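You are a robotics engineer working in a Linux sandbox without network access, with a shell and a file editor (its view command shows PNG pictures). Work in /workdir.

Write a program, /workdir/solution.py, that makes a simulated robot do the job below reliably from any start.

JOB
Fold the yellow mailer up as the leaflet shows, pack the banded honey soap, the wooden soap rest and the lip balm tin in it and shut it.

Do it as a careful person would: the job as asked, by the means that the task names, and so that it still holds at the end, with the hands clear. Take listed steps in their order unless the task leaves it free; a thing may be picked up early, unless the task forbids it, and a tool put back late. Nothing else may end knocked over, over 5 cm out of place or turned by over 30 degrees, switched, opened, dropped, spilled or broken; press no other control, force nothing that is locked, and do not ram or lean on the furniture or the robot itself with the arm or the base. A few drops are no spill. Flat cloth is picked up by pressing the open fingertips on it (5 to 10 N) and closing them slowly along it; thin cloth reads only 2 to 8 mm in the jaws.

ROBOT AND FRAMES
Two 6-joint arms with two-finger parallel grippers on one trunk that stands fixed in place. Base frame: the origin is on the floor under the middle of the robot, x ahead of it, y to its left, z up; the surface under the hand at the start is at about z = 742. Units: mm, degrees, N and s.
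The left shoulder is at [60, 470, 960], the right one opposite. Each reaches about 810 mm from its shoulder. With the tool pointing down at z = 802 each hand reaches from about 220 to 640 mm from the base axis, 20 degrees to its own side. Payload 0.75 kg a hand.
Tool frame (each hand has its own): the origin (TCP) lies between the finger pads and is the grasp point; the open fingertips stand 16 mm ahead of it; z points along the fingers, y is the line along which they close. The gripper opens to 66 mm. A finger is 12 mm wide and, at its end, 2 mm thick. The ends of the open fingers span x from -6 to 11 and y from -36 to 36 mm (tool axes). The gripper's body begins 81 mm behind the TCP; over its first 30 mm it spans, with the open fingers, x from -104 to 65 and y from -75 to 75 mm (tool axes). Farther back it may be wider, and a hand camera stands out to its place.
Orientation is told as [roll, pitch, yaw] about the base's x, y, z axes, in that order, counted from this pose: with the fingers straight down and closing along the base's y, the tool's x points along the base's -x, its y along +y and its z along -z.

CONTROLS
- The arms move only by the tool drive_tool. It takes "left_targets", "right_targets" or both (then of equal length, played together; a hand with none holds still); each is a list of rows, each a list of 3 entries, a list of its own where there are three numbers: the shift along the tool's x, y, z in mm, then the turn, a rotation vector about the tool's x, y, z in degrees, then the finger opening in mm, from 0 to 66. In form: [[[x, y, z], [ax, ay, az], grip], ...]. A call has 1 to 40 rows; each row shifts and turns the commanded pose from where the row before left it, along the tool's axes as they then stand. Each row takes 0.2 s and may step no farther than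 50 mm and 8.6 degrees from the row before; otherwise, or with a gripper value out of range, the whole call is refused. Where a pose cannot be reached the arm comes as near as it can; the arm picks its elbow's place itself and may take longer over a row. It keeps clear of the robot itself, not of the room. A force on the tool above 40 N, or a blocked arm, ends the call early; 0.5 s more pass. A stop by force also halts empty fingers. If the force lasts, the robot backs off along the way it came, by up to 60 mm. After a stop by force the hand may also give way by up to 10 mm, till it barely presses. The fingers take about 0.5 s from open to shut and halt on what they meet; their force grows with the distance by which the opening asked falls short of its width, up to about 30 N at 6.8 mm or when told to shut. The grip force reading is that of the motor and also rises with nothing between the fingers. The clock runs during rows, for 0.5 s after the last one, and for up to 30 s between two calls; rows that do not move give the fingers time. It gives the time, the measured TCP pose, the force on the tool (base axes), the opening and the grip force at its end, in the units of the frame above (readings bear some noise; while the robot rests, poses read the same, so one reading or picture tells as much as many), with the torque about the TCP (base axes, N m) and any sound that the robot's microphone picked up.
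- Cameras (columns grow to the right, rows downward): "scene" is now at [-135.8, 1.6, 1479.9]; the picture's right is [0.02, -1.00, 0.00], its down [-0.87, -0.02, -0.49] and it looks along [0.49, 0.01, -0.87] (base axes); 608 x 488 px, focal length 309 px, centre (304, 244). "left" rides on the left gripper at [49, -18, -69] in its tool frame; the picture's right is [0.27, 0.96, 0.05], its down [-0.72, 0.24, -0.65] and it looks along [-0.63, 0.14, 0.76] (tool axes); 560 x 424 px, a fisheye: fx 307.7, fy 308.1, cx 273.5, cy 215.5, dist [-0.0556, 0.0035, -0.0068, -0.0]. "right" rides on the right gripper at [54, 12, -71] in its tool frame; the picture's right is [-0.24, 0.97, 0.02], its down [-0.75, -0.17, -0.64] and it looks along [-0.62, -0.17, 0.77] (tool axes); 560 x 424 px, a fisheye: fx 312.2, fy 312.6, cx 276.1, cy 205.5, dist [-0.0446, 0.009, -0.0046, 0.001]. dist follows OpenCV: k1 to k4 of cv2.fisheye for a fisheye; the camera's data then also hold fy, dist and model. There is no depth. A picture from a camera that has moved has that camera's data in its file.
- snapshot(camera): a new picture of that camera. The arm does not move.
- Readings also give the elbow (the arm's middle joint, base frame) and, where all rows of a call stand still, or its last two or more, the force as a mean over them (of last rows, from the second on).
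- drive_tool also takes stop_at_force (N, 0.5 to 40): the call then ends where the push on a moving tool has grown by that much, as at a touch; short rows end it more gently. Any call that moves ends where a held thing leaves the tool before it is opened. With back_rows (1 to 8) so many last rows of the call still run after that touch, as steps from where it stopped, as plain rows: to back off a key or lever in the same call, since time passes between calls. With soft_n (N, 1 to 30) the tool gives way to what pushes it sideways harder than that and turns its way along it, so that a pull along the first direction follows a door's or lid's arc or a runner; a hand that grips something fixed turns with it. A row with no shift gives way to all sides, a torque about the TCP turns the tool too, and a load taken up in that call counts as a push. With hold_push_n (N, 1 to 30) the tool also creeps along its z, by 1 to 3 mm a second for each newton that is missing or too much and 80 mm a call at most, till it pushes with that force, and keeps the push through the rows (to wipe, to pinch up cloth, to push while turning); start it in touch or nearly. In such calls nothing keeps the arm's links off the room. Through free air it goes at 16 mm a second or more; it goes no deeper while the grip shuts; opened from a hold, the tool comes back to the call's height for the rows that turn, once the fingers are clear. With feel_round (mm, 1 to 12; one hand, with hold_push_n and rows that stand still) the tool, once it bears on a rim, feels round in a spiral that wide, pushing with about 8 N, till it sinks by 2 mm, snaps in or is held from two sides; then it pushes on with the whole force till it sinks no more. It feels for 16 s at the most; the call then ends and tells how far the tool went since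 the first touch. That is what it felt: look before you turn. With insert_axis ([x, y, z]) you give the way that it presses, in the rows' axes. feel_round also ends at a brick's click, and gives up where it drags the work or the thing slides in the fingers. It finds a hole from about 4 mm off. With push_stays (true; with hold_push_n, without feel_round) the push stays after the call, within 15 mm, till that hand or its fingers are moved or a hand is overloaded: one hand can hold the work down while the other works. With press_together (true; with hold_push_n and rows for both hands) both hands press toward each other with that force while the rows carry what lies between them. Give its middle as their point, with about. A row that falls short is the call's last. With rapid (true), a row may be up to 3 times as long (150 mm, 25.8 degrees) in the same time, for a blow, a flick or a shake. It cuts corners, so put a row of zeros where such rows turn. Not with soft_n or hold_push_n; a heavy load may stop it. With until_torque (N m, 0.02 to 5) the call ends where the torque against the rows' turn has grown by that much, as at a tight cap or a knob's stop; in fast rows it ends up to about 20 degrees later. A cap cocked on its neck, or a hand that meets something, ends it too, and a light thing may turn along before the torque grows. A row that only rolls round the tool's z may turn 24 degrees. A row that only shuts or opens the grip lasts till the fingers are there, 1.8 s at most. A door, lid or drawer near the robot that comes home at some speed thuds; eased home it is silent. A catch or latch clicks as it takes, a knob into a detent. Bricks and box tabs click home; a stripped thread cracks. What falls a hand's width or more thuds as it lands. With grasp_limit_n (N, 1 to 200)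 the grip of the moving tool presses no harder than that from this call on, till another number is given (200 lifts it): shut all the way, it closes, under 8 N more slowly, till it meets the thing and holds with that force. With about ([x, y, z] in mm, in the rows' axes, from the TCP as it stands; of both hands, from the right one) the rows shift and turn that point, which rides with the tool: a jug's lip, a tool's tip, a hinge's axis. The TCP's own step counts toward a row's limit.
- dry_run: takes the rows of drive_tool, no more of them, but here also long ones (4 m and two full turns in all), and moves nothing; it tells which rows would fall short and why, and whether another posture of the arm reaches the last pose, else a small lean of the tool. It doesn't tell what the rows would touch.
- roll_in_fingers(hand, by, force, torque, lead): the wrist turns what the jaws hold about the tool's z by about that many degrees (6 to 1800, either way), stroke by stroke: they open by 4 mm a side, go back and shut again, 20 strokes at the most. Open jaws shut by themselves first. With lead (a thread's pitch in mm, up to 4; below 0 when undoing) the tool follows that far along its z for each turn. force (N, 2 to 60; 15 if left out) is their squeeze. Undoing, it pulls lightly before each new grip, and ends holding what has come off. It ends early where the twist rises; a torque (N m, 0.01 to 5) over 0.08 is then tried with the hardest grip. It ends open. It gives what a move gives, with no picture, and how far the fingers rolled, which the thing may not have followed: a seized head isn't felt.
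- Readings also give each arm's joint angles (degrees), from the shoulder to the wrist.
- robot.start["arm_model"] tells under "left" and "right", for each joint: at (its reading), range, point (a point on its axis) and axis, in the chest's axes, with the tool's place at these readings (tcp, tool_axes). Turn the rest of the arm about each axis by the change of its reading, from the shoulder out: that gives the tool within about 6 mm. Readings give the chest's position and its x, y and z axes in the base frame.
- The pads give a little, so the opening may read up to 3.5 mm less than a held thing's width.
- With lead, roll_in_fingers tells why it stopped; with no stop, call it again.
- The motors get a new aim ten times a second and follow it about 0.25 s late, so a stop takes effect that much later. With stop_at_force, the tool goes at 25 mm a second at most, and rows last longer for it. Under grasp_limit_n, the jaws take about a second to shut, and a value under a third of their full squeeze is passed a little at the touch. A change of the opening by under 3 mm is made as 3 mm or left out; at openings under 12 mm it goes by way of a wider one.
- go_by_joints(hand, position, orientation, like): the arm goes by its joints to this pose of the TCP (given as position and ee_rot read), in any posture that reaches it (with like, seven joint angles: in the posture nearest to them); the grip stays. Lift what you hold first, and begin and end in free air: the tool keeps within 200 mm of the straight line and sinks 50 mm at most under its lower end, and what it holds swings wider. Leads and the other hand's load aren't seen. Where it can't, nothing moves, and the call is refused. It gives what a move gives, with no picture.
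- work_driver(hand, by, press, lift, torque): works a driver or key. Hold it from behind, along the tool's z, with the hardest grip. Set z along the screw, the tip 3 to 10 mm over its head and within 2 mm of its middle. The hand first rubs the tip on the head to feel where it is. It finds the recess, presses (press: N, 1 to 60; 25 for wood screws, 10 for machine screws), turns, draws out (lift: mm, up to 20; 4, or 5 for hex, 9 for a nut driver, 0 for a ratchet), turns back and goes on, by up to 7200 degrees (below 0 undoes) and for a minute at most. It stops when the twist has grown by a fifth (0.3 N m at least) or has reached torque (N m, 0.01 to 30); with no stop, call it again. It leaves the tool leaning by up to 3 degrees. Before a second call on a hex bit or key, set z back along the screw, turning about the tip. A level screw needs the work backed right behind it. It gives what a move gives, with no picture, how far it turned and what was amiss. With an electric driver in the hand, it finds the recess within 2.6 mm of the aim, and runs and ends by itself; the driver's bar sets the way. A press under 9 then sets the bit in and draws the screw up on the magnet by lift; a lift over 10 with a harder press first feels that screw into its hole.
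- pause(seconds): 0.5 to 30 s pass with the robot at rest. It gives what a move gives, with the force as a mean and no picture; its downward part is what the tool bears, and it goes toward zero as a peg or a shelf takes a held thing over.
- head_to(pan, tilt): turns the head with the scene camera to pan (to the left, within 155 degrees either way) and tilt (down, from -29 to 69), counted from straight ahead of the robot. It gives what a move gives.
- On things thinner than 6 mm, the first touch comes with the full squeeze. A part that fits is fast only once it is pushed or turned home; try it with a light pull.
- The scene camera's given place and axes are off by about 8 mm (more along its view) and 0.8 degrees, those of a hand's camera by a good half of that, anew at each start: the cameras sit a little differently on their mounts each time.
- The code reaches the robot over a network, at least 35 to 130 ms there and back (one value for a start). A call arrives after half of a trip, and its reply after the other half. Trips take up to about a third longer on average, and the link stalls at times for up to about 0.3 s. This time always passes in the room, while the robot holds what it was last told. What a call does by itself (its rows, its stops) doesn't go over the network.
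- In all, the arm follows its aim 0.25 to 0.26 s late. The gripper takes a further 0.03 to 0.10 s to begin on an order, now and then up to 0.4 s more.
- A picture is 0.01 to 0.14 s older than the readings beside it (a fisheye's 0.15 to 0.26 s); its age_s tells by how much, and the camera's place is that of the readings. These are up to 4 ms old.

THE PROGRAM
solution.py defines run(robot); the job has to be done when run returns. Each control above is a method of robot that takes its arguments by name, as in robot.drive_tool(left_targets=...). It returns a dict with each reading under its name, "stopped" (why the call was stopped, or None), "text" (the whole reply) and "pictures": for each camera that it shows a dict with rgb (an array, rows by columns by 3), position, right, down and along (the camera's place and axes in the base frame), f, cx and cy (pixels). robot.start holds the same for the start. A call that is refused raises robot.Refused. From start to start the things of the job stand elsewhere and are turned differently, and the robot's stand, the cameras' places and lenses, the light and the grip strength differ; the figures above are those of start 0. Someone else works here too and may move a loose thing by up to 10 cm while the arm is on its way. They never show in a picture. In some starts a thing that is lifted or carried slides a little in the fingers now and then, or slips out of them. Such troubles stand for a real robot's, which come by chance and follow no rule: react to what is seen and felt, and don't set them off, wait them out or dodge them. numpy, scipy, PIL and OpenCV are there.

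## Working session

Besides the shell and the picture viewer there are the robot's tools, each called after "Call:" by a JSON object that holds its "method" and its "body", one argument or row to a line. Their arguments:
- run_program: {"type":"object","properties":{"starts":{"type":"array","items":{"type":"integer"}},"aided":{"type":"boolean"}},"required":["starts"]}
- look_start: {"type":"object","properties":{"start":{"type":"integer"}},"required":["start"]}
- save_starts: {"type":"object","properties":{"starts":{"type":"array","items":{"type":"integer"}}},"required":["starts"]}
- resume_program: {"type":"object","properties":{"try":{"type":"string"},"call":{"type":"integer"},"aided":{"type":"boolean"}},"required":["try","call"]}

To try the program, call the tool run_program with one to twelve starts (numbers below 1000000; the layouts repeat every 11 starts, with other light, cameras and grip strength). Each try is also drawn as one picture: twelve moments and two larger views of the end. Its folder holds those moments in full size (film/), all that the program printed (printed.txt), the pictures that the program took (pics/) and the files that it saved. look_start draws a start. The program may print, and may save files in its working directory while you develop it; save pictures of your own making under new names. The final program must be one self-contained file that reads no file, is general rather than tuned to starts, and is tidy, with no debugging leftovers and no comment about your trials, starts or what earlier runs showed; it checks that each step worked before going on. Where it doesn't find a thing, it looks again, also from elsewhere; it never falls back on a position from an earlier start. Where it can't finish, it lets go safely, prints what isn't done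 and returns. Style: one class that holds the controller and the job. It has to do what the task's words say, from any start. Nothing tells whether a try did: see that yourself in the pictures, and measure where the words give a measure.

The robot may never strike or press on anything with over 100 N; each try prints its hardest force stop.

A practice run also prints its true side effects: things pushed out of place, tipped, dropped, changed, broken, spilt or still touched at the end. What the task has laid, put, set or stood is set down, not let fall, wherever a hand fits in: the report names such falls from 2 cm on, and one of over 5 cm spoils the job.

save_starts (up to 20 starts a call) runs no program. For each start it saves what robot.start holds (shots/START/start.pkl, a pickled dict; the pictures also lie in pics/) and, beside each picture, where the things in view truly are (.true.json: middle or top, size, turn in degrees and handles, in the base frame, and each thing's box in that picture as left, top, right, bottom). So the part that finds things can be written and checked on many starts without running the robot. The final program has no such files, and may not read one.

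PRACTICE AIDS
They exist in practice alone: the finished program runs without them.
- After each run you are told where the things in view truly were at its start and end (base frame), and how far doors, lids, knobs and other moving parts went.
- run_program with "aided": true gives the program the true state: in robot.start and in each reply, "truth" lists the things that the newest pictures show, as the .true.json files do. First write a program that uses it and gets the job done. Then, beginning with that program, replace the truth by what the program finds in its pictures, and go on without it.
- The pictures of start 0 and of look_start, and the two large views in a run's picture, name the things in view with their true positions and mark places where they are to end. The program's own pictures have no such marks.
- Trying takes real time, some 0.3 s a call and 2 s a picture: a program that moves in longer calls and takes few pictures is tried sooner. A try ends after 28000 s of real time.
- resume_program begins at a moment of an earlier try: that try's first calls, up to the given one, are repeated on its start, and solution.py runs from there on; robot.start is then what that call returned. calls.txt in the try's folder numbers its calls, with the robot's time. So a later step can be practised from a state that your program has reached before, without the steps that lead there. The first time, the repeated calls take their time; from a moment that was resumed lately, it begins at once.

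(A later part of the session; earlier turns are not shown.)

Call:
{"method": "run_program", "body": {
  "starts": [0,3],
  "aided": true
}}

```text
start 0: the program ran to its end; ended at 131 s after 147 calls; force stops 1, the hardest at 46 N; side effects: none; picture: runs/004_start0/film.png
truly, at the start (base frame, mm): yellow mailer middle [333.0, -40.0, 744.0], turned -99.0 degrees; banded honey soap middle [450.0, 317.0, 753.0], turned 56.0 degrees; yellow mailer inside top [337.0, -41.0, 745.0], turned -99.0 degrees; wooden soap rest middle [491.0, -316.0, 751.0], turned 89.0 degrees; lip balm tin middle [370.0, -297.0, 752.0], turned -73.0 degrees; yellow mailer left outer wall middle [355.0, 95.0, 744.0], turned to -0.0 degrees (shut 90.0, open 0.0); yellow mailer left wall top middle [360.0, 128.0, 744.0], turned to 0.0 degrees (shut 90.0, open 0.0); yellow mailer left front ear middle [268.0, 99.0, 744.0], turned to -0.0 degrees (shut 90.0, open 0.0); yellow mailer left inner wall middle [365.0, 161.0, 744.0], turned to 0.0 degrees (shut 90.0, open 0.0); yellow mailer left back ear middle [438.0, 72.0, 744.0], turned to 0.0 degrees (shut 90.0, open 0.0); yellow mailer front wall middle [246.0, -26.0, 744.0], turned to 0.0 degrees (shut 90.0, open 0.0); yellow mailer back wall middle [419.0, -55.0, 744.0], turned to -0.0 degrees (shut 90.0, open 0.0); yellow mailer right inner wall middle [300.0, -242.0, 744.0], turned to 0.0 degrees (shut 90.0, open 0.0); yellow mailer right wall top middle [305.0, -209.0, 744.0], turned to 0.0 degrees (shut 90.0, open 0.0); yellow mailer right outer wall middle [311.0, -175.0, 744.0], turned to 0.0 degrees (shut 90.0, open 0.0); yellow mailer left lid wing middle [523.0, 47.0, 744.0], turned to 0.0 degrees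 (shut 90.0, open 0.0)
truly, at the end (base frame, mm): yellow mailer middle [342.0, -53.0, 744.0], turned -99.0 degrees; banded honey soap middle [450.0, 317.0, 753.0], turned 56.0 degrees; yellow mailer inside top [346.0, -53.0, 745.0], turned -99.0 degrees; wooden soap rest middle [491.0, -316.0, 751.0], turned 89.0 degrees; lip balm tin middle [380.0, -304.0, 752.0], turned -66.0 degrees; yellow mailer left outer wall middle [364.0, 82.0, 744.0], turned to 0.0 degrees (shut 90.0, open 0.0); yellow mailer left wall top middle [369.0, 116.0, 744.0], turned to 0.2 degrees (shut 90.0, open 0.0); yellow mailer left front ear middle [277.0, 87.0, 744.0], turned to 0.0 degrees (shut 90.0, open 0.0); yellow mailer left inner wall middle [375.0, 149.0, 744.0], turned to 0.0 degrees (shut 90.0, open 0.0); yellow mailer left back ear middle [447.0, 59.0, 744.0], turned to 0.0 degrees (shut 90.0, open 0.0); yellow mailer front wall middle [256.0, -39.0, 744.0], turned to 0.0 degrees (shut 90.0, open 0.0); yellow mailer back wall middle [428.0, -67.0, 744.0], turned to -0.0 degrees (shut 90.0, open 0.0); yellow mailer left lid wing middle [533.0, 35.0, 744.0], turned to 0.0 degrees (shut 90.0, open 0.0); yellow mailer lid middle [513.0, -81.0, 744.0], turned to 0.0 degrees (shut 90.0, open 0.0); yellow mailer right outer wall middle [320.0, -188.0, 744.0], turned to 0.0 degrees (shut 90.0, open 0.0); yellow mailer right front ear middle [236.0, -165.0, 744.0], turned to -0.0 degrees (shut 90.0, open 0.0)
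truly, parts that move: yellow mailer left outer wall turns from 90 (shut) to 0 (open) degrees: -0 at the start, -0 to -0 on the way, 0 at the end; yellow mailer left wall top turns from 90 (shut) to 0 (open) degrees: 0 at the start, 0 to 0.2 on the way, 0.2 at the end; yellow mailer left front ear turns from 90 (shut) to 0 (open) degrees: -0 at the start, -0 to -0 on the way, 0 at the end; yellow mailer left inner wall turns from 90 (shut) to 0 (open) degrees: 0 at the start, 0 to 0 on the way, 0 at the end; yellow mailer left back ear turns from 90 (shut) to 0 (open) degrees: 0 at the start, 0 to 0.1 on the way, 0 at the end; yellow mailer front wall turns from 90 (shut) to 0 (open) degrees: 0 at the start, 0 to 0 on the way, 0 at the end; yellow mailer back wall turns from 90 (shut) to 0 (open) degrees: -0 at the start, -0 to -0 on the way, -0 at the end; yellow mailer right inner wall turns from 90 (shut) to 0 (open) degrees: 0 at the start, 0 to 0 on the way, 0 at the end

start 3: the program ran to its end; ended at 136 s after 147 calls; force stops 1, the hardest at 56 N; side effects: none; picture: runs/004_start3/film.png
truly, at the start (base frame, mm): yellow mailer middle [354.0, 41.0, 741.0], turned -91.0 degrees; banded honey soap middle [450.0, 353.0, 751.0], turned -13.0 degrees; yellow mailer inside top [359.0, 41.0, 742.0], turned -91.0 degrees; wooden soap rest middle [540.0, -209.0, 747.0], turned -3.0 degrees; lip balm tin middle [330.0, -267.0, 748.0], turned -117.0 degrees; yellow mailer right inner wall middle [353.0, -140.0, 741.0], turned to 0.0 degrees (shut 90.0, open 0.0); yellow mailer right wall top middle [353.0, -110.0, 741.0], turned to 0.0 degrees (shut 90.0, open 0.0); yellow mailer right outer wall middle [353.0, -80.0, 741.0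], turned to -0.0 degrees (shut 90.0, open 0.0); yellow mailer right front ear middle [271.0, -73.0, 741.0], turned to -0.0 degrees (shut 90.0, open 0.0); yellow mailer right back ear middle [435.0, -75.0, 741.0], turned to 0.0 degrees (shut 90.0, open 0.0); yellow mailer left outer wall middle [356.0, 161.0, 741.0], turned to -0.0 degrees (shut 90.0, open 0.0); yellow mailer left wall top middle [356.0, 191.0, 741.0], turned to 0.0 degrees (shut 90.0, open 0.0); yellow mailer left front ear middle [274.0, 156.0, 741.0], turned to -0.0 degrees (shut 90.0, open 0.0); yellow mailer left inner wall middle [356.0, 221.0, 741.0], turned to 0.0 degrees (shut 90.0, open 0.0); yellow mailer front wall middle [271.0, 42.0, 741.0], turned to 0.0 degrees (shut 90.0, open 0.0); yellow mailer left back ear middle [438.0, 154.0, 741.0], turned to 0.0 degrees (shut 90.0, open 0.0)
truly, at the end (base frame, mm): yellow mailer middle [359.0, 32.0, 741.0], turned -90.0 degrees; banded honey soap middle [450.0, 353.0, 751.0], turned -13.0 degrees; yellow mailer inside top [364.0, 32.0, 742.0], turned -90.0 degrees; wooden soap rest middle [540.0, -209.0, 747.0], turned -3.0 degrees; lip balm tin middle [330.0, -267.0, 748.0], turned -117.0 degrees; yellow mailer left outer wall middle [360.0, 152.0, 741.0], turned to 0.0 degrees (shut 90.0, open 0.0); yellow mailer front wall middle [276.0, 32.0, 741.0], turned to 0.1 degrees (shut 90.0, open 0.0); yellow mailer left front ear middle [278.0, 147.0, 741.0], turned to 0.0 degrees (shut 90.0, open 0.0); yellow mailer left wall top middle [360.0, 183.0, 741.0], turned to -0.0 degrees (shut 90.0, open 0.0); yellow mailer back wall middle [443.0, 32.0, 741.0], turned to -0.0 degrees (shut 90.0, open 0.0); yellow mailer left back ear middle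 [442.0, 146.0, 741.0], turned to 0.0 degrees (shut 90.0, open 0.0); yellow mailer left inner wall middle [360.0, 212.0, 741.0], turned to -0.0 degrees (shut 90.0, open 0.0); yellow mailer right outer wall middle [359.0, -88.0, 741.0], turned to 0.0 degrees (shut 90.0, open 0.0); yellow mailer left lid wing middle [525.0, 133.0, 741.0], turned to 0.0 degrees (shut 90.0, open 0.0); yellow mailer lid middle [524.0, 31.0, 741.0], turned to 0.0 degrees (shut 90.0, open 0.0); yellow mailer right front ear middle [277.0, -82.0, 741.0], turned to 0.0 degrees (shut 90.0, open 0.0)
truly, parts that move: yellow mailer right inner wall turns from 90 (shut) to 0 (open) degrees: 0 at the start, 0 to 0 on the way, 0 at the end; yellow mailer right wall top turns from 90 (shut) to 0 (open) degrees: 0 at the start, 0 to 0 on the way, 0 at the end; yellow mailer right outer wall turns from 90 (shut) to 0 (open) degrees: -0 at the start, -0 to 0.2 on the way, 0 at the end; yellow mailer right front ear turns from 90 (shut) to 0 (open) degrees: -0 at the start, -0 to -0 on the way, 0 at the end; yellow mailer right back ear turns from 90 (shut) to 0 (open) degrees: 0 at the start, 0 to 0 on the way, 0 at the end; yellow mailer left outer wall turns from 90 (shut) to 0 (open) degrees: -0 at the start, -0 to -0 on the way, 0 at the end; yellow mailer left wall top turns from 90 (shut) to 0 (open) degrees: 0 at the start, 0 to 0 on the way, -0 at the end; yellow mailer left front ear turns from 90 (shut) to 0 (open) degrees: -0 at the start, -0 to -0 on the way, 0 at the end
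```

```bash
cd /workdir && cat > t.py <<'E'
from solution import *
import dev
from PIL import Image
np.set_printoptions(precision=2,suppress=True,linewidth=220)
for s in (0,3):
    log,pics=pickle.load(open(f'runs/004_start{s}/log.pkl','rb'))
    for j in range(6):
        L=[l for l in log if l[0]=='j%d'%j]
        if j==0: print('cmd',np.array([l[2][j]-L[0][2][j] for l in L]))
        print(j,np.array([l[2][j]-l[3][j] for l in L]))
    for t,h,qc,q,r in log:
        if t.startswith('z') and (s==0 or int(t[1:])<761) and r['time']<(122 if s==0 else 120): print(t,r['left_position'],qc-q,r['left_wrist_force'],r['left_moment'],r['stopped'])
        ex=[l for l in r['text'].split('\n') if not l.startswith(('left_','right_','time','chest','head','left joints','right joints'))]
        if ex and s==0: print('   ',t,ex)
    if s==3: Image.fromarray(np.vstack([np.hstack([(255*(p[1]['rgb'][::-1,::-1]/255)**.6).astype(np.uint8) for p in pics[i:i+3]]) for i in (0,3)])).save('view/m.png')
E
python3 t.py
```

```text
cmd [ 0.   1.   2.   3.   3.   2.5  2.   1.5  1.   0.5  0.  -1.  -1.  -4.  -1. ]
0 [ 0.05  0.05  0.05  0.04  0.01 -0.12 -0.32 -0.09 -0.35 -0.08 -0.22 -0.05 -0.06 -0.07 -0.11]
1 [-0.4  -0.3  -0.33 -0.3  -0.52 -1.   -1.53 -1.94 -2.09 -2.09 -2.12 -1.83 -1.82 -1.97 -0.12]
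2 [-0.35  0.27  0.28  0.05 -0.   -0.56 -0.58 -0.45 -0.76 -0.85 -1.08 -1.08 -1.01 -0.83 -0.18]
3 [ 0.08  0.2   0.31  0.2   0.12 -0.51 -0.3  -0.44 -0.45 -0.4  -0.43 -0.22 -0.13 -0.33 -0.03]
4 [ 0.19  0.26 -0.22  0.36  0.36 -0.22 -0.2  -0.56 -0.32 -0.33 -0.22  0.12  0.09 -0.16  0.35]
5 [ 0.37  0.08 -0.07  0.27  0.15 -0.29 -0.67  0.04 -0.5  -0.15 -0.2  -0.03 -0.13 -0.19  0.12]
z830 [350.0, 81.0, 825.8] [-0.12 -0.61  0.21  0.06 -0.24 -0.06] [0.7, -0.6, 1.5] [0.06, 0.03, -0.02] None
z800 [349.3, 82.4, 796.8] [-0.15 -0.28 -0.16  0.02 -0.16  0.12] [-0.1, -0.8, 0.9] [0.02, 0.05, -0.02] None
z780 [349.6, 82.7, 776.0] [-0.16 -0.4  -0.11 -0.17 -0.09  0.16] [-1.0, -0.8, 0.8] [0.03, 0.06, -0.03] None
z770 [349.3, 83.3, 766.6] [-0.18 -0.24 -0.26 -0.17 -0.09  0.14] [0.3, -0.8, 0.5] [0.02, 0.05, -0.03] None
z765 [348.9, 83.3, 761.2] [-0.15 -0.28 -0.31 -0.09 -0.04  0.27] [-0.5, 1.3, 4.7] [0.09, 0.08, -0.06] None
z760 [349.5, 82.5, 760.9] [-0.19  0.3  -0.32 -0.07 -0.34  0.34] [-3.8, 6.6, 13.6] [0.16, 0.09, -0.04] None
z755 [350.5, 81.5, 760.9] [-0.26  0.92 -0.35  0.06 -0.55  0.21] [-4.3, 7.1, 19.4] [0.24, 0.09, -0.02] None
z750 [351.1, 80.3, 761.0] [-0.23  1.6  -0.52  0.08 -0.56  0.35] [-5.8, 10.0, 24.2] [0.22, 0.15, -0.02] None
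z745 [352.7, 77.9, 760.8] [-0.21  2.07 -0.33  0.18 -0.64  0.43] [-8.8, 11.0, 29.4] [0.28, 0.18, 0.0] None
z740 [354.5, 75.8, 761.0] [-0.22  2.58 -0.1   0.07 -0.89  0.6 ] [-8.8, 12.3, 33.3] [0.32, 0.18, 0.04] None
z735 [356.4, 72.8, 761.4] [-0.22  3.05  0.18  0.29 -1.06  0.5 ] [-0.7, 0.0, 0.7] [-0.05, -0.11, 0.05] stopped in row 3 (left hand): the force on the tool passed its limit at 46 N (the readings are from after the stop); the commanded pose is now the measured one
    z735 ['stops so far: 1, the hardest at 46 N', 'stopped in row 3 (left hand): the force on the tool passed its limit at 46 N (the readings are from after the stop); the commanded pose is now the measured one']
z730 [356.4, 72.5, 761.3] [-0.28  3.73  0.04  0.26 -1.54  0.42] [-1.2, 1.7, 2.2] [0.08, 0.06, -0.06] None
    z730 ['stops so far: 1, the hardest at 46 N']
z725 [357.1, 71.6, 760.9] [-0.32  4.32 -0.04  0.27 -1.78  0.5 ] [-3.1, 5.6, 11.8] [0.13, 0.09, -0.06] None
    z725 ['stops so far: 1, the hardest at 46 N']
z720 [358.7, 69.2, 760.6] [-0.3   4.83 -0.05  0.59 -1.6   0.37] [-4.5, 8.3, 19.6] [0.19, 0.16, -0.03] None
    z720 ['stops so far: 1, the hardest at 46 N']
z715 [360.2, 67.3, 760.7] [-0.29  5.4  -0.01  0.51 -1.7   0.62] [-7.1, 8.9, 23.6] [0.25, 0.14, -0.03] None
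    z715 ['stops so far: 1, the hardest at 46 N']
z715 [360.2, 67.3, 760.7] [-0.32  5.41 -0.07  0.77 -1.63  0.35] [-6.7, 8.9, 23.2] [0.19, 0.19, -0.02] None
    z715 ['stops so far: 1, the hardest at 46 N']
z720 [360.2, 67.1, 760.7] [-0.21  4.66  0.2   0.74 -1.16  0.36] [-4.9, 5.6, 18.2] [0.09, 0.06, 0.01] None
    z720 ['stops so far: 1, the hardest at 46 N']
z725 [360.1, 67.1, 760.8] [-0.14  3.93  0.47  0.79 -0.81  0.26] [-0.2, 0.1, 12.1] [0.03, 0.05, 0.01] None
    z725 ['stops so far: 1, the hardest at 46 N']
z730 [359.8, 67.5, 760.9] [-0.05  3.26  0.64  0.6  -0.43  0.47] [1.2, -3.2, 7.2] [-0.03, -0.09, 0.05] None
    z730 ['stops so far: 1, the hardest at 46 N']
z735 [358.6, 69.3, 761.1] [-0.09  2.67  0.75  0.44 -0.59  0.45] [2.3, -3.1, 2.3] [-0.05, -0.07, 0.08] None
    z735 ['stops so far: 1, the hardest at 46 N']
z740 [356.7, 71.7, 761.2] [-0.07  2.18  0.64  0.15 -0.64  0.67] [1.5, -1.7, 0.0] [-0.07, -0.02, 0.0] None
    z740 ['stops so far: 1, the hardest at 46 N']
z745 [354.8, 73.9, 763.6] [-0.13  2.01  0.38  0.35 -0.8   0.51] [2.1, -2.0, -2.0] [-0.02, -0.05, 0.04] None
    z745 ['stops so far: 1, the hardest at 46 N']
    z750 ['stops so far: 1, the hardest at 46 N']
    z755 ['stops so far: 1, the hardest at 46 N']
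    z760 ['stops so far: 1, the hardest at 46 N']
    z765 ['stops so far: 1, the hardest at 46 N']
    z770 ['stops so far: 1, the hardest at 46 N']
    z775 ['stops so far: 1, the hardest at 46 N']
    z780 ['stops so far: 1, the hardest at 46 N']
    z800 ['stops so far: 1, the hardest at 46 N']
cmd [ 0.   1.   2.   3.   3.   2.5  2.   1.5  1.   0.5  0.  -1.  -1.  -4.  -1. ]
0 [ 0.15  0.05  0.16  0.07  0.07 -0.08 -0.14 -0.06  0.08 -0.07 -0.07 -0.04 -0.04  0.02  0.07]
1 [-0.23 -0.33 -0.34 -0.32 -0.36 -0.79 -1.27 -1.79 -1.97 -1.89 -1.9  -1.72 -1.72 -2.04 -0.4 ]
2 [ 0.45  0.04 -0.13  0.37  0.42 -0.12 -0.67 -0.58 -0.63 -0.55 -0.59 -0.57 -0.52 -0.6   0.14]
3 [ 0.36  0.53  0.16  0.38  0.38 -0.38 -0.48 -0.47 -0.74 -0.7  -0.58 -0.4  -0.4  -0.38  0.04]
4 [ 0.21 -0.1   0.3   0.46  0.08  0.05 -0.45 -0.42 -0.49 -0.56 -0.52 -0.48 -0.49 -0.53  0.2 ]
5 [ 0.09  0.47  0.83  0.29  0.29 -0.31 -0.09  0.27  0.4   0.28  0.47 -0.57 -0.23 -0.01  0.57]
z760 [349.7, 80.5, 764.7] [-0.01  0.68 -0.08 -0.54 -0.64  0.97] [-4.0, 6.1, 17.3] [0.25, 0.16, -0.07] None
z755 [350.5, 79.3, 764.8] [-0.01  1.32 -0.15 -0.5  -0.76  1.15] [-6.5, 9.4, 24.0] [0.3, 0.22, -0.02] None
z750 [351.7, 78.4, 764.7] [-0.1   1.93 -0.2  -0.4  -0.92  1.12] [-7.5, 11.8, 29.6] [0.31, 0.23, -0.02] None
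z745 [353.7, 76.2, 764.8] [-0.16  2.47 -0.18  0.05 -0.78  0.82] [-7.4, 12.1, 32.2] [0.39, 0.22, -0.02] None
z740 [356.0, 73.2, 766.0] [-0.15  3.02  0.21 -0.11 -1.09  1.01] [0.1, -0.6, 1.8] [-0.05, -0.06, 0.0] stopped in row 3 (left hand): the force on the tool passed its limit at 56 N (the readings are from after the stop); the commanded pose is now the measured one
z735 [355.9, 73.1, 765.9] [-0.13  3.71  0.11 -0.64 -1.6   1.62] [0.1, 1.2, 2.3] [0.04, 0.04, -0.04] None
z730 [357.2, 71.7, 765.4] [-0.27  4.27 -0.07  0.17 -1.5   0.9 ] [-4.3, 5.3, 13.8] [0.17, 0.13, -0.05] None
z725 [358.0, 71.0, 765.3] [-0.3   4.89 -0.11 -0.08 -1.84  1.23] [-5.9, 9.1, 21.6] [0.28, 0.14, -0.03] None
z720 [359.3, 69.3, 765.5] [-0.35  5.49 -0.14  0.15 -1.98  1.13] [-7.9, 9.1, 25.5] [0.28, 0.17, -0.06] None
z715 [361.2, 67.4, 765.4] [-0.34  6.03 -0.08 -0.01 -1.96  1.44] [-7.8, 11.7, 30.5] [0.33, 0.22, -0.05] None
z715 [361.2, 67.4, 765.4] [-0.37  6.04 -0.14  0.24 -1.88  1.18] [-8.7, 10.6, 30.0] [0.31, 0.19, -0.05] None
```

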